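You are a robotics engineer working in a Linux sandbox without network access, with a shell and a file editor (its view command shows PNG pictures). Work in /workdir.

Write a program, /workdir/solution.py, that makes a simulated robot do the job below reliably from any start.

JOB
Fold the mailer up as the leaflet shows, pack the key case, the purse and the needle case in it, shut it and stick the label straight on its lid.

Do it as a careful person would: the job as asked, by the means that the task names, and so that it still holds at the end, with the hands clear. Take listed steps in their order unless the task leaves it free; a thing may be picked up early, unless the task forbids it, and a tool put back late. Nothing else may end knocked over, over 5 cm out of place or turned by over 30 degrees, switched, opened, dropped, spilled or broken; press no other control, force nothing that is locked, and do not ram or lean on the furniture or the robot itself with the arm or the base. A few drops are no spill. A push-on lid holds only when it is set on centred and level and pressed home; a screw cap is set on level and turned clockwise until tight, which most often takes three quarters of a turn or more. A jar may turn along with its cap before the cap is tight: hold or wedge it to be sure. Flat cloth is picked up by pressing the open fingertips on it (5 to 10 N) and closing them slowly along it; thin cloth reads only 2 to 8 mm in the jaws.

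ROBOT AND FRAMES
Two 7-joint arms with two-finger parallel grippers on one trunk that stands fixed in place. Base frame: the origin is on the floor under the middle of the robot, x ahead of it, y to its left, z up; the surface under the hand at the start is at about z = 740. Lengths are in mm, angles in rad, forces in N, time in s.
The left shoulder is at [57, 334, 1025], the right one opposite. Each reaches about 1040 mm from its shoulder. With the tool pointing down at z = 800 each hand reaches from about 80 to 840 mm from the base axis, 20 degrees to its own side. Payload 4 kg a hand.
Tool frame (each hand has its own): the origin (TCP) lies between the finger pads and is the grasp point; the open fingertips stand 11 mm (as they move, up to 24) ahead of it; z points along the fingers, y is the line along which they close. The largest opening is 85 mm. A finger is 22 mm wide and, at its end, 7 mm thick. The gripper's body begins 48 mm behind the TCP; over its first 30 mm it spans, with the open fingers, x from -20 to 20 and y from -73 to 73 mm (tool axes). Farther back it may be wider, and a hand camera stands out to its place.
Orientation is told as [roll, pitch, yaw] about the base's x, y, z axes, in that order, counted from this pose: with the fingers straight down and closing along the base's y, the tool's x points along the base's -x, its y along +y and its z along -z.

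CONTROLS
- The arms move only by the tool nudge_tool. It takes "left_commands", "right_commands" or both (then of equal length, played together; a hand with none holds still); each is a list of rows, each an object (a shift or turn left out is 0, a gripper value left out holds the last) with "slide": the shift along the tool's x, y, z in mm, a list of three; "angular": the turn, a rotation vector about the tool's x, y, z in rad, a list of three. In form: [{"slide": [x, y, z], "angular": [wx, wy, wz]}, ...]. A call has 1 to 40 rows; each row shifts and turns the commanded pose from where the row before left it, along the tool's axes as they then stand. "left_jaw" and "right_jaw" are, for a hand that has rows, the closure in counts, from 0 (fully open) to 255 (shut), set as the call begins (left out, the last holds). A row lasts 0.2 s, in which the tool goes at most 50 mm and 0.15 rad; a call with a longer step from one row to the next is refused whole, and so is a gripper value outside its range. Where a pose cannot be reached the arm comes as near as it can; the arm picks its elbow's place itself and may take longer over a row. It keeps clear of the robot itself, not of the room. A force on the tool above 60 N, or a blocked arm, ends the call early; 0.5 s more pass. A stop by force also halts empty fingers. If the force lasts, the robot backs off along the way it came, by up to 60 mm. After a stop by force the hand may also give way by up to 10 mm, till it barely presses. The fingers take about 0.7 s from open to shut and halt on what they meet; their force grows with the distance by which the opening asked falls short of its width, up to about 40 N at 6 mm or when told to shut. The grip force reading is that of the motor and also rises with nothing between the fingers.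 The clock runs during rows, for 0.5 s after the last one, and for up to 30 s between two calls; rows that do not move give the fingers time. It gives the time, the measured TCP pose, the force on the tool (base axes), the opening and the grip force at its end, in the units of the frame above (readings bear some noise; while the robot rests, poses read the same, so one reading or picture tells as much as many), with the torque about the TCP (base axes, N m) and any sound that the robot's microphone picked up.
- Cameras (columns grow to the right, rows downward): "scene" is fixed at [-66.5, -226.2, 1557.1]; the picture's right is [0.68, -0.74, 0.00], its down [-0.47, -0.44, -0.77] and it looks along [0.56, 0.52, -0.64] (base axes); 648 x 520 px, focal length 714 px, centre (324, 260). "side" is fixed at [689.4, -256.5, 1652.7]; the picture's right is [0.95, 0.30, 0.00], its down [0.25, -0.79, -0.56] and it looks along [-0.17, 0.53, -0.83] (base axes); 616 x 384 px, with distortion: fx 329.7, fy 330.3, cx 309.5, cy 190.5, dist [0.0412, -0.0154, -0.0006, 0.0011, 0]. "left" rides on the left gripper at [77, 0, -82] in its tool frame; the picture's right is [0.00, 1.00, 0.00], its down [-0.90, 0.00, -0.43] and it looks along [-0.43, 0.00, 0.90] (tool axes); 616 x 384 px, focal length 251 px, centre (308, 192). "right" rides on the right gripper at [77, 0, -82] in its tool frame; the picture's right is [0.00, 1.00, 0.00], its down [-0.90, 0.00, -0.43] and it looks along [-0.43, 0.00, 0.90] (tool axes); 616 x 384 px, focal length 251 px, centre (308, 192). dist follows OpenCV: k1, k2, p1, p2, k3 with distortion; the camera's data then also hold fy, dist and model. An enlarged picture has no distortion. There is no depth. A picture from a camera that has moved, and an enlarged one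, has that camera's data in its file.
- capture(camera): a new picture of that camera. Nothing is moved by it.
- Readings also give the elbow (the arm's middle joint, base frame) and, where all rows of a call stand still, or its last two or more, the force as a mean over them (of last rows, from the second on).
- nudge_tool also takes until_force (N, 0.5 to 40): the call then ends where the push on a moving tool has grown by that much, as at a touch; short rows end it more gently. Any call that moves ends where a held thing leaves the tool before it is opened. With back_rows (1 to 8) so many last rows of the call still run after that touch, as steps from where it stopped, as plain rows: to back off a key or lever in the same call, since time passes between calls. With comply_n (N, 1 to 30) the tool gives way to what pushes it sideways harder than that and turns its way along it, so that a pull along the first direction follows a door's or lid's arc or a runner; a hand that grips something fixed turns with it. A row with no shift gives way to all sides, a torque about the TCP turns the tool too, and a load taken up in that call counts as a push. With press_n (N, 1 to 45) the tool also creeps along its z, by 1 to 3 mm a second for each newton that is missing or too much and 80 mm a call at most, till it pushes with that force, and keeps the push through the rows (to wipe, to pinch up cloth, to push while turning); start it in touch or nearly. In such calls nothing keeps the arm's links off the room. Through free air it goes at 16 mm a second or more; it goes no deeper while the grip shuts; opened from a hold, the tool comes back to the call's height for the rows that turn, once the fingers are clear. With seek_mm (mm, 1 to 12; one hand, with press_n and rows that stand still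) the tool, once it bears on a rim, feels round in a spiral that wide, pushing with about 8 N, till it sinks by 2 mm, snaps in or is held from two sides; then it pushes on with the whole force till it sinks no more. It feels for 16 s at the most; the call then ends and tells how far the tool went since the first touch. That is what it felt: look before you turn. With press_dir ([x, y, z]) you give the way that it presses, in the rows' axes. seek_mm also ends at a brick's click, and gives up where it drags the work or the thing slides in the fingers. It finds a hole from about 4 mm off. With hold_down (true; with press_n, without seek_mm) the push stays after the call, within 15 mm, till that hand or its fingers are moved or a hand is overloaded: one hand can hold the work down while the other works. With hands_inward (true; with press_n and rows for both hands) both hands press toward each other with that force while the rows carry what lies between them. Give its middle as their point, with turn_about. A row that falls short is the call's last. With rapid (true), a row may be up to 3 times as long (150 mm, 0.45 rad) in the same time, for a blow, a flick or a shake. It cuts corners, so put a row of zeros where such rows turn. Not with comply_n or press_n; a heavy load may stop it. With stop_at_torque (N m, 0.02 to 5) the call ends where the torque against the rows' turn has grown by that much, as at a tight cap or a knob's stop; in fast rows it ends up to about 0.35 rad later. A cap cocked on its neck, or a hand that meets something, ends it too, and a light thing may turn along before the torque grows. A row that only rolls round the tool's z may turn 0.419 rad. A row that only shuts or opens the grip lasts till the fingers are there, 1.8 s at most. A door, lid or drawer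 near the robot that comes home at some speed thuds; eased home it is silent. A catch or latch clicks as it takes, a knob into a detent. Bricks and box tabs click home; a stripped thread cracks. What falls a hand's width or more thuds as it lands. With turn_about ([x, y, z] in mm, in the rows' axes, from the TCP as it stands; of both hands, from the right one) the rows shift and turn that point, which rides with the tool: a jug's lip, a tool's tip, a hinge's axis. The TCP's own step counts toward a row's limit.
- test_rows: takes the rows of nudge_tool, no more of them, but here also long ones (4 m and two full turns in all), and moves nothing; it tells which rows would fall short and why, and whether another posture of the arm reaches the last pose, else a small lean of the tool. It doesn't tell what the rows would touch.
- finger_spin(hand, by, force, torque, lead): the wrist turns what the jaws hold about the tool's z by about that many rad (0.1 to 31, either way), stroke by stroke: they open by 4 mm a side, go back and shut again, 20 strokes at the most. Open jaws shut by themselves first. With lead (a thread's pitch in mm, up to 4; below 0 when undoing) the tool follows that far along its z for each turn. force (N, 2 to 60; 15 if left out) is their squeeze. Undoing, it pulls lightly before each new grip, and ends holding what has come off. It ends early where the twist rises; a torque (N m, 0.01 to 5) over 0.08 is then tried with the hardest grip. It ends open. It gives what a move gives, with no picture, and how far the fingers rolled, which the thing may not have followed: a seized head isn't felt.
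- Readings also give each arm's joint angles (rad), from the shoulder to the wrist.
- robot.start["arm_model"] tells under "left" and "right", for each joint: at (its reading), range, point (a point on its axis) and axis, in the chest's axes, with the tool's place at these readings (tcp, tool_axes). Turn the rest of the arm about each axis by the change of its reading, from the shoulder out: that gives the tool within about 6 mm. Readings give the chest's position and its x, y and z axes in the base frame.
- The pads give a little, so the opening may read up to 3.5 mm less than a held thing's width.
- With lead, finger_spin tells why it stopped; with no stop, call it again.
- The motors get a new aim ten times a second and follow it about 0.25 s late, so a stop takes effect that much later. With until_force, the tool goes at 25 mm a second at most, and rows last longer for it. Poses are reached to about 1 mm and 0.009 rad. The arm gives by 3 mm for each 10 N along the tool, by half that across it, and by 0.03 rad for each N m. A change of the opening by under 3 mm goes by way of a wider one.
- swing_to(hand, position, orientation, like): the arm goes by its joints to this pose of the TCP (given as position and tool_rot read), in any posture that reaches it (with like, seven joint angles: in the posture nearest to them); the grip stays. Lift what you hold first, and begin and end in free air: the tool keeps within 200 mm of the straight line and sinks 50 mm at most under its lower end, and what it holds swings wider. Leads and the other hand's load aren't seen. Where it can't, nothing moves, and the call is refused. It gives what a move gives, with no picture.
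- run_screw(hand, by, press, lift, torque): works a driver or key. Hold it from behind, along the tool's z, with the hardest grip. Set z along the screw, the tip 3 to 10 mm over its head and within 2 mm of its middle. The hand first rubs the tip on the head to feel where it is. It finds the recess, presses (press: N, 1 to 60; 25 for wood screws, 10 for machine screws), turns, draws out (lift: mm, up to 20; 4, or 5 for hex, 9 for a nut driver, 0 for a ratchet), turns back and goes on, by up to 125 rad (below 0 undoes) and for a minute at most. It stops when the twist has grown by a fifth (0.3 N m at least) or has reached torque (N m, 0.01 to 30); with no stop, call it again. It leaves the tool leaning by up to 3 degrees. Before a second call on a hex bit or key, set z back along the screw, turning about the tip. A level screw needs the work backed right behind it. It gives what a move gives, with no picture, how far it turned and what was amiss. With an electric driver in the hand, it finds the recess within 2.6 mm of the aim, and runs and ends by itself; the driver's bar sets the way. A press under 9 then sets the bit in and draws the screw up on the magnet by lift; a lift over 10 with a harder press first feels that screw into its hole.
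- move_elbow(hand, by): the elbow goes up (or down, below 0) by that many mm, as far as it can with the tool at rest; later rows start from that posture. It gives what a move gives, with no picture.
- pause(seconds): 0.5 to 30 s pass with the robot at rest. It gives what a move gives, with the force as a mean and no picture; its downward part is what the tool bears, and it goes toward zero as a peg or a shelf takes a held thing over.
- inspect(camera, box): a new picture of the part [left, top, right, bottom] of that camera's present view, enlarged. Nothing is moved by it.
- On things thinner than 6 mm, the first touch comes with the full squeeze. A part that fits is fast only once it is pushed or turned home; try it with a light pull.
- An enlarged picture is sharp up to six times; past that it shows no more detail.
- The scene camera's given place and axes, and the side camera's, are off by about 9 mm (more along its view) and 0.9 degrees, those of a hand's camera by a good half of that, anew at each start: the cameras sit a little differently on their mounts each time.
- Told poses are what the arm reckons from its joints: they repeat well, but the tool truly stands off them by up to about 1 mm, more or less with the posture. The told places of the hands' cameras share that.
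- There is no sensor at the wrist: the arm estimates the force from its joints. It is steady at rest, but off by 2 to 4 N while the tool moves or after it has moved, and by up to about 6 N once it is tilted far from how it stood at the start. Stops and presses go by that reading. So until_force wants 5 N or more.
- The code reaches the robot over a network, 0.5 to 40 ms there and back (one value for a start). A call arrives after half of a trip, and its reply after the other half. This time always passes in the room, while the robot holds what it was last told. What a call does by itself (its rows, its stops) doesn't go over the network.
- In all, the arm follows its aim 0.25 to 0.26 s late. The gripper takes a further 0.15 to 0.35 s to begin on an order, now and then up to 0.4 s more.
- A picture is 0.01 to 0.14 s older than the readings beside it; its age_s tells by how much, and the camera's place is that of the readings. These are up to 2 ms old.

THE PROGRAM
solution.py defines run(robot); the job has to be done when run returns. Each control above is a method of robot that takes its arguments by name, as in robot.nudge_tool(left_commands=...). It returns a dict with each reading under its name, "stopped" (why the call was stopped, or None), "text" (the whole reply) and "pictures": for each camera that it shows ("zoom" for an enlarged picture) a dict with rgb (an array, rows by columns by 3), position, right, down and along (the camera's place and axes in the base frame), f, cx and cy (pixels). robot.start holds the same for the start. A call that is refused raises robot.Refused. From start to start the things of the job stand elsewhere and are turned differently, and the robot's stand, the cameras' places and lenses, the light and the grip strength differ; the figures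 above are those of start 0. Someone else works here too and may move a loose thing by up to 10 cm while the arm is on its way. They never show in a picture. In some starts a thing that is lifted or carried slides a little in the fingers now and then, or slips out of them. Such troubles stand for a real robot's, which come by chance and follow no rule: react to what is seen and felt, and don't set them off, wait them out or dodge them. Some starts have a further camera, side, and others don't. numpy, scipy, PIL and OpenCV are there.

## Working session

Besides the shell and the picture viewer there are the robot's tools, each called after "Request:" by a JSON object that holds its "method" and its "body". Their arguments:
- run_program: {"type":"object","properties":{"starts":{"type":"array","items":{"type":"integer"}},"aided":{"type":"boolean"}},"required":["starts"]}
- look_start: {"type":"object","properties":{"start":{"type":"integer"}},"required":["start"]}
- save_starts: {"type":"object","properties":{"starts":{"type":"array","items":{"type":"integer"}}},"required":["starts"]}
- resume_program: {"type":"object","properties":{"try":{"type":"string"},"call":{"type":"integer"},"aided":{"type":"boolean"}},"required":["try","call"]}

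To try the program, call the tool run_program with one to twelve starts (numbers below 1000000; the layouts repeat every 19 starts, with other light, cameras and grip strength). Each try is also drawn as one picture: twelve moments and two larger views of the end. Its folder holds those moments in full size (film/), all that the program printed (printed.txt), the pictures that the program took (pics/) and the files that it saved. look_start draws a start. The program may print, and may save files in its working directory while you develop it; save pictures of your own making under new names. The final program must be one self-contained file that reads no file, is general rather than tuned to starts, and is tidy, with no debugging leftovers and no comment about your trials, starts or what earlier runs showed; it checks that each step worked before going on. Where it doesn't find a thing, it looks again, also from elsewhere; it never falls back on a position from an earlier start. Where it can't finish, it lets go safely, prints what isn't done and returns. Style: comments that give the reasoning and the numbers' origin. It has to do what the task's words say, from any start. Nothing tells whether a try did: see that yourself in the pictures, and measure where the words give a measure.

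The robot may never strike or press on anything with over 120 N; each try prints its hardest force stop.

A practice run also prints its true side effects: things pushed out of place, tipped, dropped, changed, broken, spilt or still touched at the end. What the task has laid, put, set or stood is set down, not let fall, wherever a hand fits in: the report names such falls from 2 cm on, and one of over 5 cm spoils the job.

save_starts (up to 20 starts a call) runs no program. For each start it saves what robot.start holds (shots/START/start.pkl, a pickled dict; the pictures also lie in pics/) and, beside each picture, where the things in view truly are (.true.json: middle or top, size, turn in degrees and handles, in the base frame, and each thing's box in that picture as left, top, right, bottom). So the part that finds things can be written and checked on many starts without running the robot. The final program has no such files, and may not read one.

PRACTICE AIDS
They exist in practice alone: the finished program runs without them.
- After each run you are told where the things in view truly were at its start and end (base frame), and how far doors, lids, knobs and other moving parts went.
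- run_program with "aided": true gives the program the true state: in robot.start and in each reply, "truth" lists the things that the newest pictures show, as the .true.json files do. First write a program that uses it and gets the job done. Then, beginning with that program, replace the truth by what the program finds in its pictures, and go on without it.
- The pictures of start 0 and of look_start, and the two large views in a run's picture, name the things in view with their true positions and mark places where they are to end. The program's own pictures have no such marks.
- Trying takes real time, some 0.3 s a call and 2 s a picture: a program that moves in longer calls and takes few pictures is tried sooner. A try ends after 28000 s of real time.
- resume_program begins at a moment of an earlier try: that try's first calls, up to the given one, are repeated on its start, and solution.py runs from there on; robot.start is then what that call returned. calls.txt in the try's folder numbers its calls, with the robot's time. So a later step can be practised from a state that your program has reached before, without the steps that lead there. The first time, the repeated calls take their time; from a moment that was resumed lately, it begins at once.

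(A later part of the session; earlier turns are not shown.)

View /workdir/tmp/m.png

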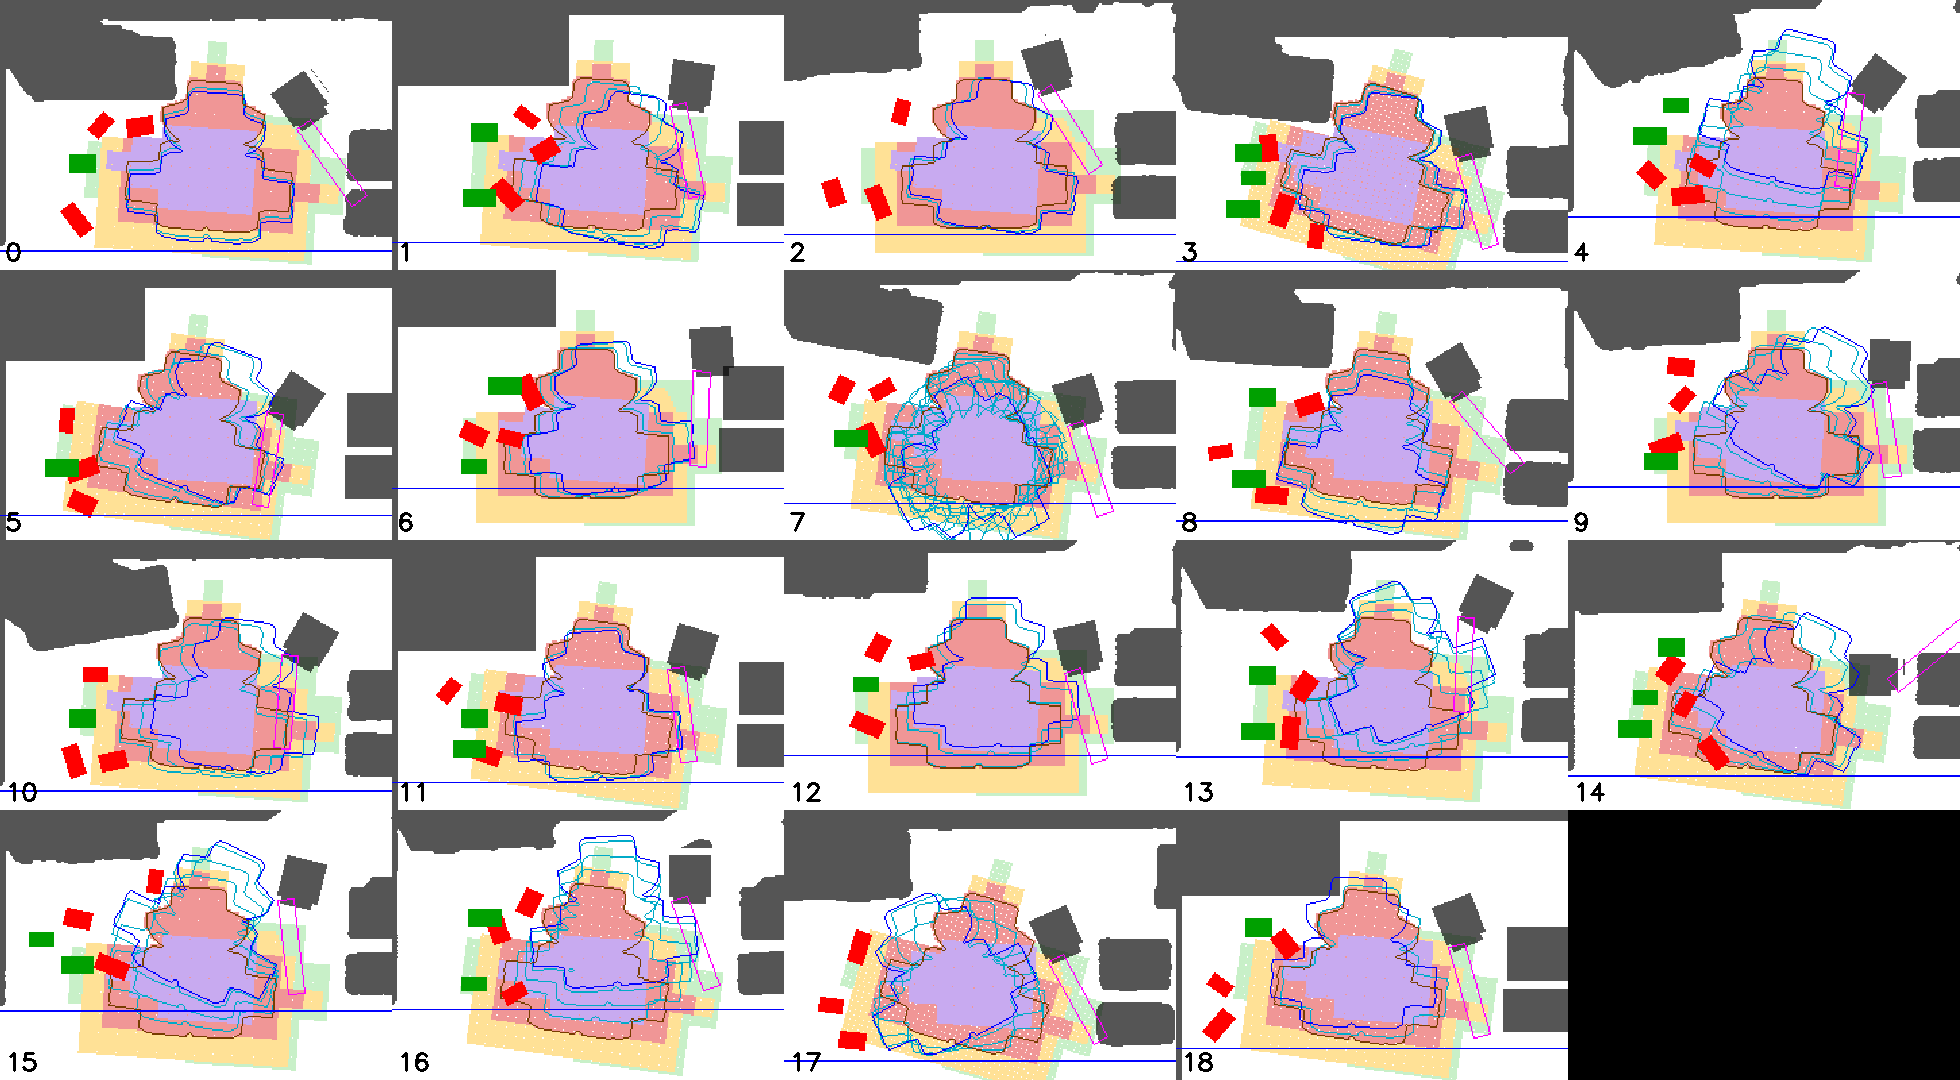

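```bash
cd /workdir; ls; wc -l src/*; cat dev/build.sh; cat src/a_motion.py
```

```text
__pycache__
dev
pics
runs
shots
solution.py
src
start0
tmp
  260 src/a_motion.py
  160 src/b_model.py
  341 src/c_vision.py
  123 src/d_poses.py
  137 src/e_plan.py
  665 src/f_job.py
 1686 total
#!/bin/bash
# build.sh final | build.sh 'dev_run arguments' [state file]   (extra code on tmp/extra.py if EXTRA=1)
cd /workdir
if [ "$1" = final ]; then cat src/*.py > solution.py; else
cat src/*.py dev/tail.py > solution.py
[ -n "$EXTRA" ] && cat tmp/extra.py >> solution.py
if [ -n "$2" ]; then echo "STATE='$(cat $2)'" >> solution.py; else echo "STATE=None" >> solution.py; fi
printf "\ndef run(robot):\n    dev_run(robot, state=STATE, $1)\n" >> solution.py; fi
python -m py_compile solution.py && wc -l solution.py
import re

import cv2
import numpy as np
from scipy.spatial.transform import Rotation

HANDS = ('left', 'right')
SIDE = {'left': -1, 'right': 1}
SHOULDER = {'left': np.array([60., 327, 1025]), 'right': np.array([60., -327, 1025])}
TIP = 24.0            # the shut fingertips stand this far ahead of the TCP
CARD = 3.0            # thickness of the board; its creases lie at half of that


class Failed(Exception):
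    """A step that could not be done."""


def attempts(failure, count=3):
    """Counts the tries of a step; a loop over them that is never left early fails."""
    yield from range(count)
    raise Failed(failure)


def sind(a):
    return np.sin(np.radians(a))


def cosd(a):
    return np.cos(np.radians(a))


def vec(*a):
    return np.array(a, float)


def unit(v):
    return np.asarray(v, float) / np.linalg.norm(v)


def dot(a, b):
    return (a * b).sum(-1)


def wrap(a, period=360.0):
    return (a + period / 2) % period - period / 2


def turn(rotvec):
    return cv2.Rodrigues(np.asarray(rotvec, float))[0]


def turn_z(a):
    return turn([0, 0, np.radians(a)])


# A pose is six numbers: where the shut fingertips are (x, y, z), how many degrees the hand
# leans from upright toward x and toward y, and the bearing of the tool's x (the camera's side).
# Poses are blended number by number, so the wrist always turns the way that is meant.

def axes_of(pose):
    return turn(np.radians([-pose[4], pose[3], 0])) @ turn_z(pose[5]) @ np.diag([1., -1, -1])


def tcp_of(pose):
    return pose[:3] - TIP * axes_of(pose)[:, 2]


def pose_from(tcp, axes, near_spin):
    up = -axes[:, 2]
    lean = up[:2] / max(np.hypot(*up[:2]), 1e-9) * np.degrees(np.arccos(np.clip(up[2], -1, 1)))
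    x = turn(np.radians([lean[1], -lean[0], 0])) @ axes[:, 0]
    spin = near_spin + wrap(np.degrees(np.arctan2(x[1], x[0])) - near_spin)
    return np.r_[tcp + TIP * axes[:, 2], lean, spin]


def stretch(hand, pose):
    """How far the wrist, 331 mm up the hand, is from the shoulder. The elbow allows 240 to 734 mm."""
    return np.linalg.norm(pose[:3] - 331 * axes_of(pose)[:, 2] - SHOULDER[hand])


def strain(hand, *poses):
    """A cost that is 0 while the poses keep 15 mm from the elbow's limits, and 1 with 5 mm of that lost."""
    return sum((max(0.0, abs(stretch(hand, pose) - 487) - 232) / 5) ** 2 for pose in poses)


def shortening(opening):
    """How much farther back the fingertips stand than when shut: 13 mm when wide open."""
    return 13 * (opening / 85) ** 2.2


def raised(pose, dz):
    return pose + vec(0, 0, dz, 0, 0, 0)


def swung(pose, pivot, degrees):
    """The pose turned about a point by a rotation vector."""
    rotation = turn(np.radians(degrees))
    return pose_from(pivot + rotation @ (tcp_of(pose) - pivot), rotation @ axes_of(pose), pose[5])


# Corners of the shut fingers' end, from the tip, in tool axes: the pads and their backing.
TIP_CORNERS = np.array([[sx * x, sy * y, z] for x, y, z in ((11, 6.3, 0), (7, 12.5, -6.5))
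                        for sx in (-1, 1) for sy in (-1, 1)])


def touching(point, normal, hold, pads_only=False):
    """The pose in which the fingers' foremost corner along `normal` lies at `point`.

    `hold` is (lean, lean, spin). Across the normal, level, the fingers stay centred on the point.
    """
    corners = (TIP_CORNERS[:4] if pads_only else TIP_CORNERS) @ axes_of(np.r_[0, 0, 0, hold]).T
    depth = corners @ unit(normal)
    weight = np.exp((depth - depth.max()) / 0.5)
    offset = weight @ corners / weight.sum()
    offset += unit(normal) * (depth.max() - offset @ unit(normal))
    across = np.cross(normal, [0, 0, 1])
    if np.linalg.norm(across) > 1e-3:
        offset -= unit(across) * (offset @ unit(across))
    else:
        offset[:2] = 0
    return np.r_[point - offset, hold]


class Arms:
    """Both arms: turns lists of poses into the rows of nudge_tool."""

    def __init__(self, robot):
        self.robot = robot
        self.reading = robot.start
        self.heard = []
        self.ahead = {}      # what is left of the last move
        self.aim = {hand: self.pose(hand, 90.0) for hand in HANDS}

    def note(self, reply):
        if 'left_position' in reply:
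            self.reading = reply
        self.heard += re.findall(r'[^\n]*(?:click|thud|crack|sound)[^\n]*', reply['text'])
        return reply

    def pose(self, hand, near_spin=None):
        axes = Rotation.from_euler('xyz', self.reading[hand + '_tool_rot']).as_matrix() @ np.diag([-1., 1, -1])
        return pose_from(np.array(self.reading[hand + '_position'], float), axes,
                         self.aim[hand][5] if near_spin is None else near_spin)

    def force(self, hand):
        return np.array(self.reading[hand + '_contact_force'], float)

    def width(self, hand):
        return self.reading[hand + '_grip_width']

    def rows(self, paths, speed, spin_rate):
        """Rows for hands that pass their n-th poses together, and the pose that each row heads for."""
        at = {hand: self.aim[hand] for hand in paths}
        rows, legs = {hand: [] for hand in paths}, []
        for leg in range(max(map(len, paths.values()))):
            goal = {hand: path[min(leg, len(path) - 1)] for hand, path in paths.items()}
            seconds = 0.0
            for hand in paths:
                change = np.abs(goal[hand] - at[hand])
                # A row turns 0.15 rad at most (43 degrees a second), a pure roll 0.419 rad.
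                rate = spin_rate or (115.0 if change[:5].max() < 1e-6 else 42.0)
                seconds = max(seconds, np.linalg.norm(tcp_of(goal[hand]) - tcp_of(at[hand])) / speed,
                              (np.hypot(*change[3:5]) + change[5]) / rate)
            count = max(1, int(np.ceil(seconds / 0.2 - 1e-6)))     # a row lasts 0.2 s
            for hand in paths:
                steps = np.linspace(at[hand], goal[hand], count + 1)
                for a, b in zip(steps, steps[1:]):
                    axes = axes_of(a)
                    rows[hand].append({'slide': (axes.T @ (tcp_of(b) - tcp_of(a))).tolist(),
                                       'angular': Rotation.from_matrix(axes.T @ axes_of(b)).as_rotvec().tolist()})
            at, legs = goal, legs + [leg] * count
        return rows, legs

    def reaches(self, hand, path):
        """Whether the arm gets to the end of the path."""
        rows = self.rows({hand: path}, speed=400, spin_rate=100)[0][hand]
        short = re.search(r'fall short: ([^(]*)', self.robot.test_rows(**{hand + '_commands': rows})['text'])
        return not short or str(len(rows)) not in re.findall(r'\d+', short[1])

    def play(self, paths, speed, spin_rate, wait, options):
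        """Sends the rows, 40 to a call; gives why they were stopped, or None, and the poses not yet passed."""
        rows, legs = self.rows(paths, speed, spin_rate)
        for first in range(0, len(legs) + wait, 40):
            reply = self.note(self.robot.nudge_tool(**options, **{
                hand + '_commands': (steps + [{'slide': [0, 0, 0]}] * wait)[first:first + 40] for hand, steps in rows.items()}))
            short = re.search(r'.*short by.*', reply['text'])
            stopped = reply['stopped'] or (short and short[0])
            if stopped:
                row = re.search(r'row (\d+)', stopped)
                leg = legs[min(first + int(row[1]), len(legs)) - 1] if row else legs[-1]
                return stopped, {hand: path[min(leg, len(path) - 1):] for hand, path in paths.items()}
        return None, {hand: path[-1:] for hand, path in paths.items()}

    def move(self, paths, speed=200.0, spin_rate=None, jaws=None, wait=0, loaded=False, **options):
        """Moves hands along {hand: [poses]}; jaws is {hand: opening in mm}.

        The arm is soft, so under load (`loaded`) the aim, not the reading, is where the next
        move starts from. Returns why the move was stopped, or None.
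        """
        for hand, opening in (jaws or {}).items():      # a count is 0.336 mm
            options[hand + '_jaw'] = int(np.clip(round((85.3 - opening) / 0.336), 0, 255)) if opening else 255
        self.ahead = {hand: [np.asarray(p, float) for p in path] for hand, path in paths.items()}
        nearest = np.inf
        for _ in range(40):
            count = max(map(len, self.ahead.values()))
            stopped, self.ahead = self.play(self.ahead, speed, spin_rate, wait, options)
            miss = 0.0
            for hand, path in self.ahead.items():
                now = self.pose(hand, path[0][5])
                off = np.linalg.norm((now - path[0]) * (1, 1, 1, 2, 2, 2))
                self.aim[hand] = now if stopped or 'press_n' in options or (off > 2 and not loaded) else path[0]
                miss = max(miss, off)
            if stopped and 'short by' in stopped:
                # The arm keeps heading for a pose while it gets nearer to it; within 25 mm that will do.
                if miss < nearest - 3 or max(map(len, self.ahead.values())) < count:
                    nearest = miss
                elif miss > 25:
                    return stopped
                elif count == 1:
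                    return None
                else:
                    self.ahead, nearest = {hand: path[1:] or path for hand, path in self.ahead.items()}, np.inf
            elif not (stopped and 'left the tool' in stopped):      # card that lay against both fingers counts as held
                break
        return stopped

    def go(self, paths, **options):
        """A move that has to get through."""
        stopped = self.move(paths, **options)
        if stopped:
            raise Failed('a move was stopped: ' + stopped[:90])

    def wait(self, seconds):
        self.note(self.robot.pause(seconds=seconds))

    def flipped(self, hand):
        """Whether the wrist has gone through its straight position; it then soon meets a joint's limit."""
        joints = self.reading[hand + '_joint angles']
        return joints[5] < 0 or abs(joints[4]) > 1.5

    def swing(self, hand, pose):
        """Goes to a pose by the joints, ending with the elbow up and the wrist not flipped; tells if it found a way."""
        x, y, _ = pose[:3] - SHOULDER[hand]
        bearing, s = np.arctan2(y, x), SIDE[hand]
        like = [s * bearing, 0.5, 0, 1.4, 0, 1.2, s * wrap(np.radians(pose[5]) - bearing, 2 * np.pi)]
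        angles = Rotation.from_matrix(axes_of(pose) @ np.diag([-1., 1, -1])).as_euler('xyz')
        try:
            reply = self.note(self.robot.swing_to(hand=hand, position=tcp_of(pose).tolist(),
                                                  orientation=angles.tolist(), like=[float(q) for q in like]))
        except self.robot.Refused:
            return False
        self.aim[hand] = self.pose(hand, pose[5])
        if reply['stopped']:
            raise Failed('a move was stopped: ' + reply['stopped'][:90])
        return True

    def press(self, hand, newtons, direction=(0, 0, -1), path=None, wait=3, **options):
        way = axes_of(self.aim[hand]).T @ unit(direction)
        return self.move({hand: path or [self.aim[hand]]}, wait=wait, press_n=newtons,
                         press_dir=way.tolist(), **options)
```

```bash
cd /workdir; cat src/b_model.py src/c_vision.py
```

```text
# ---------------------------------------------------------------------------- the things

def rectangle(u0, u1, v0, v1):
    return [(u0, v0), (u1, v0), (u1, v1), (u0, v1)]


TABLE = 740.0
# Length, width and height of the things to pack, the longest first.
ITEMS = {'key case': (95, 48, 17), 'purse': (76, 52, 18), 'needle case': (70, 40, 16)}
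# The label lies on top of its feeder and juts out by 23 mm. Outlines are from the label's middle.
LABEL, LABEL_HEIGHT = rectangle(-46, 46, -46, 46), 75.0
FEEDER, FEEDER_ROOM = rectangle(-60, 60, -23, 96), rectangle(-80, 80, -60, 116)


def item_outline(name, margin=0):
    u, v = vec(*ITEMS[name][:2]) / 2 + margin
    return rectangle(-u, u, -v, v)


def both_sides(points):
    return points + [(-u, v) for u, v in points[::-1]]


# The blank, measured flat: u to the right and v toward the lid, from the middle of the bottom.
# Each panel: the panel it hangs on, a point of its crease, the way it points, its outline.
PANELS = {
    'bottom': (None, None, None, both_sides([(98.2, -61.4), (98.2, 61.4)])),
    'front': ('bottom', (0, -61.4), (0, -1), both_sides(
        [(0.1, -119.5), (7.8, -122.7), (11, -130.5), (95, -130.5), (95, -61.4)])),
    'back': ('bottom', (0, 61.4), (0, 1), both_sides([(95, 61.4), (95, 130.2)])),
    'lid': ('back', (0, 130.2), (0, 1), both_sides([(87, 130.2), (87, 249.6)])),
    'flap': ('lid', (0, 249.6), (0, 1), both_sides(
        [(82.5, 249.6), (82.5, 289), (79.5, 300), (71.5, 308.5), (60, 311.5)])),
}
EAR = [(95, 65), (148.5, 65), (152.5, 69), (152.5, 113.5), (127.5, 127), (95, 128.3)]
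SIDE_PANELS = {
    'outer': ('bottom', 98.2, [(98.2, -63.5), (167.3, -63.5), (167.3, 63.5), (98.2, 63.5)]),
    'top': ('outer', 167.3, [(167.3, -59.5), (174.1, -59.5), (174.1, 59.5), (167.3, 59.5)]),
    'inner': ('top', 174.1, [(174.1, -59.5), (242, -56.5), (242, -44), (245, -44), (245, -22), (242, -22),
                             (242, 22), (245, 22), (245, 44), (242, 44), (242, 56.5), (174.1, 59.5)]),
    'front ear': ('front', 95, [(u, -v) for u, v in EAR[::-1]]),
    'back ear': ('back', 95, EAR),
    'wing': ('lid', 87, [(87, 132), (103, 136), (125, 151), (140, 167), (149, 184), (149, 224), (87, 246)]),
}
OTHER = {'left': 'right', 'right': 'left'}
END = {'front': -1, 'back': 1}
PANELS.update({
    f'{side} {name}': (parent if parent in PANELS else f'{side} {parent}', (s * crease, 0), (s, 0),
                       [(s * u, v) for u, v in outline][::s])
    for side, s in SIDE.items() for name, (parent, crease, outline) in SIDE_PANELS.items()})
BLANK = [panel[3] for panel in PANELS.values()]


def panel_frames(angles):
    """For each panel, the turn and shift that take its flat outline to its folded place."""
    frames = {'bottom': (np.eye(3), vec(0, 0, CARD / 2))}
    for name, (parent, point, way, _) in PANELS.items():
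        if parent:
            fold = turn(np.radians(angles.get(name, 0.0)) * vec(way[1], -way[0], 0))
            axes, shift = frames[parent]
            point = vec(*point, 0)
            frames[name] = axes @ fold, shift + axes @ (point - fold @ point)
    return frames


def along_outline(outline, spacing):
    """Points along an anticlockwise outline, and the outward direction at each."""
    corners = np.array([(u, v, 0) for u, v in outline], float)
    points, outward = [], []
    for a, b in zip(corners, np.roll(corners, -1, 0)):
        count = int(round(np.linalg.norm(b - a) / spacing))
        points += [a + (b - a) * (i + 0.5) / count for i in range(count)]
        outward += [np.cross(unit(b - a), [0, 0, 1])] * count
    return np.array(points), np.array(outward)


def flat_map():
    """The number of the panel at each mm of the flat blank, -1 beside it; the middle is at 320, 320."""
    numbers = np.full((640, 640), -1, np.int16)
    for k, outline in enumerate(BLANK):
        cv2.fillPoly(numbers, [np.int32((np.array(outline) + 320) * 16)], k, shift=4)
    return numbers


FLAT_MAP = flat_map()
RIMS = [along_outline(outline, 6) for outline in BLANK]
RIM_PANEL = np.concatenate([np.full(len(points), k) for k, (points, _) in enumerate(RIMS)])
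RIM_POINTS, RIM_OUTWARD = (np.vstack(part) for part in zip(*RIMS))


class Place:
    """A level frame: a point and a turn about the upright, in degrees."""

    def __init__(self, x, y, yaw, z=TABLE):
        self.centre, self.yaw = vec(x, y, z), float(yaw)

    def way(self, direction):
        return np.asarray(direction, float) @ turn_z(self.yaw).T

    def point(self, points):
        return self.centre + self.way(points)

    def local(self, points):
        return (points - self.centre) @ turn_z(self.yaw)

    def out(self, pose):
        """A pose in this frame, given in the robot's."""
        pose = np.asarray(pose, float)
        return np.r_[self.point(pose[:3]), self.way([*pose[3:5], 0])[:2], pose[5] + self.yaw]

    def into(self, pose):
        return np.r_[self.local(pose[:3]), (vec(*pose[3:5], 0) @ turn_z(self.yaw))[:2], pose[5] - self.yaw]


class Mailer(Place):
    """Where the mailer is believed to lie and how far each crease is folded, in degrees."""

    def __init__(self, x, y, yaw):
        super().__init__(x, y, yaw)
        self.angles = {name: 0.0 for name in PANELS if name != 'bottom'}

    def frames(self):
        axes, shifts = (np.array(part) for part in zip(*panel_frames(self.angles).values()))
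        return turn_z(self.yaw) @ axes, self.point(shifts)

    def rim(self):
        """Points along the panels' edges and creases, in the robot's frame."""
        axes, shifts = self.frames()
        return np.einsum('nij,nj->ni', axes[RIM_PANEL], RIM_POINTS) + shifts[RIM_PANEL]

    def first_met(self, eye, points):
        """The number of the first panel on the sight line through each point, -1 for none."""
        nearest, met = np.full(len(points), np.inf), np.full(len(points), -1)
        for k, (axes, shift) in enumerate(zip(*self.frames())):
            start, rays = (eye - shift) @ axes, (points - eye) @ axes
            reach = -start[2] / np.where(rays[:, 2] == 0, 1e-9, rays[:, 2])
            u, v = np.clip(start[:2] + reach[:, None] * rays[:, :2] + 320.5, 0, 639).astype(int).T
            hit = (reach > 0) & (reach < nearest) & (FLAT_MAP[v, u] == k)
            nearest[hit], met[hit] = reach[hit], k
        return met

    def seen_edges(self, eye):
        """The rim points that show as edges from `eye`.

        Gives their numbers, the shift from the middle of the board to its outline, the
        direction across each edge, and whether more card lies behind it.
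        """
        axes, points = self.frames()[0], self.rim()
        normal, outward = axes[RIM_PANEL, :, 2], np.einsum('nij,nj->ni', axes[RIM_PANEL], RIM_OUTWARD)
        across = np.cross(points - eye, np.cross(normal, outward))
        size = np.linalg.norm(across, axis=1)
        across *= (np.where(dot(across, outward) < 0, -1, 1) / size)[:, None]
        distance = np.linalg.norm(points - eye, axis=1)
        behind = self.first_met(eye, points + across * (2.5 + 0.01 * distance)[:, None])
        alike = (behind >= 0) & (np.abs(dot(axes[behind, :, 2], normal)) > cosd(20))
        shown = (self.first_met(eye, points - 2 * outward) == RIM_PANEL) & ~alike & (size > 0.4 * distance)
        shift = normal * (np.sign(dot(normal, across)) * CARD / 2)[:, None]
        return np.flatnonzero(shown), shift[shown], across[shown], behind[shown] >= 0


# ---------------------------------------------------------------------------- seeing

# A hand's camera in tool axes: its place, and its right, down and viewing directions as columns.
CAMERA_AT, CAMERA_AXES = vec(77, 0, -82), np.array([[0, -0.903, -0.43], [1, 0, 0], [0, -0.43, 0.903]])
CELL = 4.0            # maps of the table have cells of this size; rows go with y, columns with x
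GRID = np.stack(np.meshgrid(np.arange(120, 1080, CELL), np.arange(-480, 960, CELL)), -1)


def ramp(value, low, high):
    return np.clip((value - low) / (high - low), 0, 1)


def disc(radius):
    return cv2.getStructuringElement(cv2.MORPH_ELLIPSE, (2 * radius + 1,) * 2)


class Camera:
    """What has been learnt about a hand camera: how it sits on its mount, and the table's colour in it."""

    def __init__(self):
        self.mount = np.zeros(6)      # shift in mm and turn in degrees, in its own axes
        self.table = None


class View:
    """A picture. Colours are logarithms less the table's, which cancels the cast and most shading."""

    def __init__(self, picture, camera, opening):
        self.camera, self.f, self.middle = camera, picture['f'], vec(picture['cx'], picture['cy']) - 0.5
        self.told = vec(*picture['position']), np.array([picture[k] for k in ('right', 'down', 'along')], float).T
        red, green, blue = np.moveaxis(np.log(picture['rgb'].astype(np.float32) + 8), -1, 0)
        colours = np.dstack([(red + green + blue) / 3, red - blue, green - (red + blue) / 2])
        colours = cv2.GaussianBlur(colours, (0, 0), 0.7)
        self.shown = self.beside_fingers(colours.shape[:2], opening)
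        if camera.table is None:
            # Table and card fill most of the work area, and the table is the cooler of the two.
            area = (np.abs(GRID - (600, 300)) < (200, 330)).all(-1) & (self.from_above(self.shown, 0) > 0.99)
            sample = self.from_above(colours, 0)[area]
            camera.table = np.median(sample[sample[:, 1] < np.percentile(sample[:, 1], 45)], 0)
        self.colours = colours - camera.table
        self.light, self.warm, self.green = np.moveaxis(self.colours, -1, 0)

    def beside_fingers(self, shape, opening):
        """1 where the camera's own fingers and their links are not in the picture."""
        shown, y, z = np.ones(shape, np.uint8), opening / 2, TIP - shortening(opening)
        for s in (-1, 1):
            for half, outline in ((11, [(y, z), (y + 13, z), (y + 13, z - 45), (y, z - 45)]),
                                  (15, [(y, z - 38), (y + 30, z - 42), (66, -62), (66, -80), (0, -80), (0, -52)])):
                corners = np.array([(x, s * a, b) for x in (-half, half) for a, b in outline])
                local = (corners - CAMERA_AT) @ CAMERA_AXES
                pixels = self.pixels(self.told[0] + local @ self.told[1].T)
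                cv2.fillConvexPoly(shown, cv2.convexHull(np.int32(pixels)), 0)
        return np.float32(cv2.erode(shown, disc(6 if self.camera.mount.any() else 16)))

    def eye(self):
        return self.told[0] + self.told[1] @ self.camera.mount[:3]

    def pixels(self, points):
        local = (points - self.eye()) @ (self.told[1] @ turn(np.radians(self.camera.mount[3:])))
        return self.middle + self.f * local[..., :2] / np.maximum(local[..., 2:], 1e-3)

    def sample(self, image, pixels):
        return cv2.remap(np.float32(image), np.float32(np.clip(pixels, -1e4, 1e4)), None, cv2.INTER_LINEAR)

    def from_above(self, image, height, grid=GRID):
        """The image laid out on a level plane so high over the table."""
        return self.sample(image, self.pixels(np.dstack([grid, np.full(grid.shape[:2], TABLE + height)])))

    def across(self, points, across, reach):
        """Colours on short lines across edges, a pixel apart, with the lines' directions in the picture."""
        at = self.pixels(points)
        normal = self.pixels(points + across) - at
        normal /= np.linalg.norm(normal, axis=1, keepdims=True) + 1e-9
        lines = at[:, None] + np.arange(-reach, reach + 1)[:, None] * normal[:, None]
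        return self.sample(self.colours, lines), self.sample(self.shown, lines) > 0.99, normal


def is_card(colours):
    # Card is 0.55 warmer than the table; red leather is as warm, but lacks 0.3 of green.
    return ramp(colours[..., 1], 0.18, 0.38) * ramp(colours[..., 2], -0.2, -0.1)


def is_item(name, colours):
    """1 on the red key case, the green purse or the blue needle case: half way from the table's colour to its."""
    warm, green = colours[..., 1], colours[..., 2]
    return {'key case': np.minimum(ramp(-green, 0.06, 0.18), ramp(warm, 0.2, 0.4)),
            'purse': ramp(green, 0.1, 0.22),
            'needle case': ramp(-warm, 0.16, 0.32)}[name]


def mosaic(views, measure, height, grid=GRID):
    """The mean of a measure over all views, as a map, and where any of them shows it."""
    total = sum(view.from_above(measure(view.colours) * view.shown, height, grid) for view in views)
    count = sum(view.from_above(view.shown, height, grid) for view in views)
    return total / np.maximum(count, 0.5), count > 0.5


def stamp(outlines, yaw, radius, cell=CELL):
    """Outlines, turned by yaw, filled on a square whose middle is their origin."""
    half = int(radius / cell)
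    image = np.zeros((2 * half + 1,) * 2, np.uint8)
    for outline in outlines:
        cv2.fillPoly(image, [np.int32((np.array(outline) @ turn_z(yaw)[:2, :2].T / cell + half) * 16)], 1, shift=4)
    return image


def best_match(image, pattern, yaws, height=0.0, grid=GRID):
    """The place where pattern(yaw) fits the map best, and how well."""
    best = -np.inf, None
    for yaw in yaws:
        scores = cv2.filter2D(np.float32(image), -1, np.float32(pattern(yaw)), borderType=cv2.BORDER_CONSTANT)
        row, column = np.unravel_index(scores.argmax(), scores.shape)
        if scores[row, column] > best[0]:
            best = scores[row, column], Place(*grid[row, column], yaw, TABLE + height)
    return best


def against_ring(inside, width):
    """A pattern that gives the mean inside a shape less the mean on a ring round it."""
    ring = cv2.dilate(inside, disc(width)) - inside
    return inside / inside.sum() - ring / ring.sum()


def strongest(response):
    """For each line, the offset of its strongest response, to a part of a pixel, and that response."""
    reach = response.shape[1] // 2
    rows = np.arange(len(response))
    best = 1 + (response - 0.15 * (np.arange(-reach, reach + 1) / reach) ** 2)[:, 1:-1].argmax(1)
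    before, peak, after = (response[rows, best + k] for k in (-1, 0, 1))
    part = np.clip((after - before) / np.maximum(2 * (2 * peak - before - after), 1e-3), -0.5, 0.5)
    return best - reach + part, peak


def settle(numbers, spread, apply, project, match, reaches):
    """Adjusts a model's numbers till its edges lie on those in the pictures (robust least squares).

    apply(numbers) sets the model, project() gives its points' pixels, and match(reach) gives for the
    points in sight their numbers, their edges' normals, how far off the real edges lie, and weights.
    """
    first, spread = np.array(numbers, float), np.asarray(spread, float)
    numbers = first.copy()
    for reach in reaches:
        apply(numbers)
        index, normal, miss, weight = match(reach)
        base, slopes = project()[index], []
        for step in 0.01 * np.eye(len(numbers)):
            apply(numbers + step)
            slopes.append(dot(project()[index] - base, normal) / 0.01)
        slopes, change = np.array(slopes), np.zeros(len(numbers))
        for scale in np.geomspace(reach / 2, 0.7, 6):
            weighted = slopes * weight / (1 + ((change @ slopes - miss) / scale) ** 2) ** 2
            change = np.linalg.solve(weighted @ slopes.T + np.diag(spread ** -2.0),
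                                     weighted @ miss + (first - numbers) / spread ** 2)
        numbers += change
    apply(numbers)


def card_edges(mailer, view, reach):
    """How well an edge of card shows at each offset across each of the mailer's edges in sight."""
    index, shift, across, on_card = mailer.seen_edges(view.eye())
    colours, shown, normal = view.across(mailer.rim()[index] + shift, across, reach + 2)
    inside, outside = (colours[:, :-4] + colours[:, 1:-3]) / 2, (colours[:, 3:-1] + colours[:, 4:]) / 2
    shown = shown[:, :-4] & shown[:, 4:]
    step = np.where(on_card[:, None], np.abs(inside - outside)[..., 0] / 0.35 * is_card(outside),
                    (inside - outside)[..., 1] / 0.45)
    return index, normal, np.tanh(np.maximum(step, 0)) * is_card(colours[:, :-4]) * shown, colours, shown, on_card


def fit_mailer(mailer, views, loose, cameras=(), reaches=(8, 5, 3, 2)):
    """Fits the mailer to the pictures. `loose` is {'place' or a crease: how far off it may be}."""
    creases = [name for name in loose if name != 'place']

    def apply(numbers):
        mailer.centre[:2], mailer.yaw = numbers[:2], numbers[2]
        mailer.angles.update(zip(creases, numbers[3:]))
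        for camera, mount in zip(cameras, numbers[3 + len(creases):].reshape(-1, 6)):
            camera.mount = mount.copy()

    def match(reach):
        parts = []
        for k, view in enumerate(views):
            index, normal, response, _, _, on_card = card_edges(mailer, view, reach + 1)
            miss, strength = strongest(response)
            parts.append((index + k * len(RIM_PANEL), normal, miss, ramp(strength, 0.25, 0.6) * np.where(on_card, 0.3, 1)))
        return [np.concatenate(part) for part in zip(*parts)]

    place = loose.get('place', 0.01)
    # The mounts are told to be off by about 5 mm and half a degree.
    settle(np.r_[mailer.centre[:2], mailer.yaw, [mailer.angles[name] for name in creases],
                 np.ravel([camera.mount for camera in cameras])],
           [place, place, place / 2] + [loose[name] for name in creases] + [3, 3, 6, 0.4, 0.4, 0.4] * len(cameras),
           apply, lambda: np.vstack([view.pixels(mailer.rim()) for view in views]), match, reaches)


def agreement(mailer, view, reach=2):
    """Each edge that shows where the model has it counts for it; a missing one, or table instead of card, against."""
    index, _, response, colours, shown, on_card = card_edges(mailer, view, reach)
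    inside = colours[:, 0]
    missing = is_card(inside) * np.where(on_card, 0.3, 0.5)
    table = (1 - ramp(inside[:, 1], 0.1, 0.25)) * ramp(inside[:, 0], -1.2, -0.8)
    return np.sum((response.max(1) - missing - table) * shown.all(1))


def fit_crease(mailer, views, name, low, high, loose):
    """Finds how far a crease is folded, anywhere from low to high, while the `loose` parts give a little."""
    before = mailer.centre.copy(), mailer.yaw, dict(mailer.angles)

    def trial(angle):
        mailer.centre, mailer.yaw, mailer.angles = before[0].copy(), before[1], {**before[2], name: angle}
    angles, scores = np.arange(low, high + 1, 2.0), []
    for angle in angles:
        trial(angle)
        scores.append(sum(agreement(mailer, view, 4) for view in views))
    scores, found = np.array(scores), []
    for _ in range(3):
        angle = angles[scores.argmax()]
        scores[np.abs(angles - angle) < 7] = -np.inf
        trial(angle)
        fit_mailer(mailer, views, {**loose, name: 4}, reaches=(6, 4, 2))
        found.append((sum(agreement(mailer, view) for view in views), mailer.centre, mailer.yaw, mailer.angles))
    _, mailer.centre, mailer.yaw, mailer.angles = max(found, key=lambda fit: fit[0])
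    return mailer.angles[name]


def find_blank(views):
    """The flat blank, wherever it lies in the views, or None."""
    card, seen = mosaic(views, is_card, CARD)
    score, place = best_match((card - 0.5) * seen, lambda yaw: against_ring(stamp(BLANK, yaw, 350), 5),
                              range(-180, 180, 3))
    if score < 0.45:
        return None
    mailer = Mailer(*place.centre[:2], place.yaw)
    fit_mailer(mailer, views, {'place': 20})
    mailer.score = score
    return mailer


def find_item(name, views, grid=GRID):
    """Where an item lies on the table, or None: the patch of its colour that has its size."""
    cell = grid[0, 1, 0] - grid[0, 0, 0]
    colour, _ = mosaic(views, lambda colours: is_item(name, colours), ITEMS[name][2], grid)
    colour = cv2.morphologyEx(colour, cv2.MORPH_CLOSE, disc(int(6 / cell)))      # bridges stitching and zip
    pattern = lambda yaw: against_ring(stamp([item_outline(name)], yaw, 75, cell), int(np.ceil(9 / cell)))
    score, place = best_match(colour, pattern, range(-90, 90, 10), 0, grid)
    score, place = best_match(colour, pattern, place.yaw + np.arange(-8, 9, 2), 0, grid)
    place.score = score
    return place if score > 0.4 else None


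def find_label(views, grid=GRID):
    """The label on its feeder, or None: a white square with the dark feeder behind and beside it."""
    cell = grid[0, 1, 0] - grid[0, 0, 0]
    light, seen = mosaic(views, lambda colours: np.clip(colours[..., 0], -0.5, 0.4), LABEL_HEIGHT, grid)
    light = cv2.morphologyEx(light, cv2.MORPH_CLOSE, disc(int(5 / cell)))      # wipes out the print

    def pattern(yaw):
        label = stamp([LABEL], yaw, 120, cell)
        feeder = stamp([FEEDER], yaw, 120, cell) & ~label
        return (against_ring(label, int(12 / cell)) + label / label.sum() - feeder / feeder.sum()) / 2
    score, place = best_match(light, pattern, range(-180, 180, 6), LABEL_HEIGHT, grid)
    place.score = score
    return place if score > 0.3 else None


def fit_label(place, views, loose=10.0, slack=0.01):
    """Fits a level label's outline to the pictures; gives the share of its edge that shows there."""
    rim, outward = along_outline(LABEL, 3)

    glare = [0.0]      # white paper looks a little larger than it is

    def apply(numbers):
        place.centre, place.yaw, glare[0] = numbers[:3].copy(), numbers[3], numbers[4]

    def outline():
        return place.point(rim + glare[0] * outward)

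    def match(reach):
        parts = []
        for k, view in enumerate(views):
            colours, shown, normal = view.across(outline(), place.way(outward), reach + 2)
            # Paper is brighter than all round it. Undoing the logarithm keeps blur from shifting the edge.
            light = np.exp(colours[..., 0])
            step = (light[:, :-2] - light[:, 2:]) / light.max(1, keepdims=True) * shown[:, :-2] * shown[:, 2:]
            miss, strength = strongest(step * 2.5)
            parts.append((np.arange(len(rim)) + k * len(rim), normal, miss, ramp(strength, 0.1, 0.3)))
        return [np.concatenate(part) for part in zip(*parts)]

    settle(np.r_[place.centre, place.yaw, 0], [loose, loose, slack, loose, 1], apply,
           lambda: np.vstack([view.pixels(outline()) for view in views]), match, (10, 6, 3, 2))
    _, _, miss, weight = match(3)
    return np.mean(weight * (np.abs(miss) < 1.5))


def bare_table(view):
    """1 where the picture shows the bare table: large, smooth patches of its colour."""
    soft = cv2.GaussianBlur(view.colours, (0, 0), 1.0)
    slope = np.hypot(*np.gradient(soft, axis=(0, 1))).max(-1)
    even = (slope < 0.03) & (np.abs(soft[..., 1]) < 0.18) & (np.abs(soft[..., 2]) < 0.07) & (soft[..., 0] > -1)
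    even &= soft[..., 0] + view.camera.table[0] < np.log(248 + 8)      # not white paper that dazzles the camera
    count, patches = cv2.connectedComponents(np.uint8(even & (view.shown > 0)), connectivity=4)
    size = np.bincount(patches.ravel(), minlength=count)
    light, warm = (np.bincount(patches.ravel(), part.ravel(), count) / np.maximum(size, 1)
                   for part in (view.light, view.warm))
    good = (size > 1500) & (np.abs(light) < 0.4) & (warm < 0.08)
    good[0] = False
    return cv2.dilate(cv2.morphologyEx(np.uint8(good[patches]), cv2.MORPH_CLOSE, disc(2)), disc(2))


def obstacles(views, mailer, items, label):
    """The cells taken by things that stay where they are, and the x of the table's near edge.

    A cell is free if some camera saw the table, the blank or an item there.
    """
    votes = np.sum([view.from_above(bare_table(view), 0) for view in views], 0)
    # The floor may pass for the table in one view, but only at the edge do all of them begin to see it.
    share = votes[np.abs(GRID[:, 0, 1] - 300) < 450].mean(0)
    edge = GRID[0, np.argmax(share[4:] - share[:-4]), 0] + 4
    free = votes > 0.5
    loose = covered(mailer, BLANK)
    for name, item in items.items():
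        loose |= covered(item, [item_outline(name, 15)])
    free |= cv2.dilate(np.uint8(loose), disc(3)) > 0
    free |= GRID[..., 0] < edge + 16      # the table's edging and the air before it
    blocked = cv2.morphologyEx(np.uint8(~free), cv2.MORPH_OPEN, disc(3)) > 0      # slivers are shadows
    return blocked & ~covered(label, [FEEDER_ROOM]), edge


def covered(place, outlines):
    """The cells of the map under outlines given in a place's frame."""
    cells = np.zeros(GRID.shape[:2], np.uint8)
    for outline in outlines:
        corners = place.point([(u, v, 0) for u, v in outline])[:, :2]
        cv2.fillPoly(cells, [np.int32((corners - GRID[0, 0]) / CELL * 16)], 1, shift=4)
    return cells > 0


def grid_round(point, radius, cell):
    steps = np.arange(-radius, radius, cell)
    return np.stack(np.meshgrid(point[0] + steps, point[1] + steps), -1)
```

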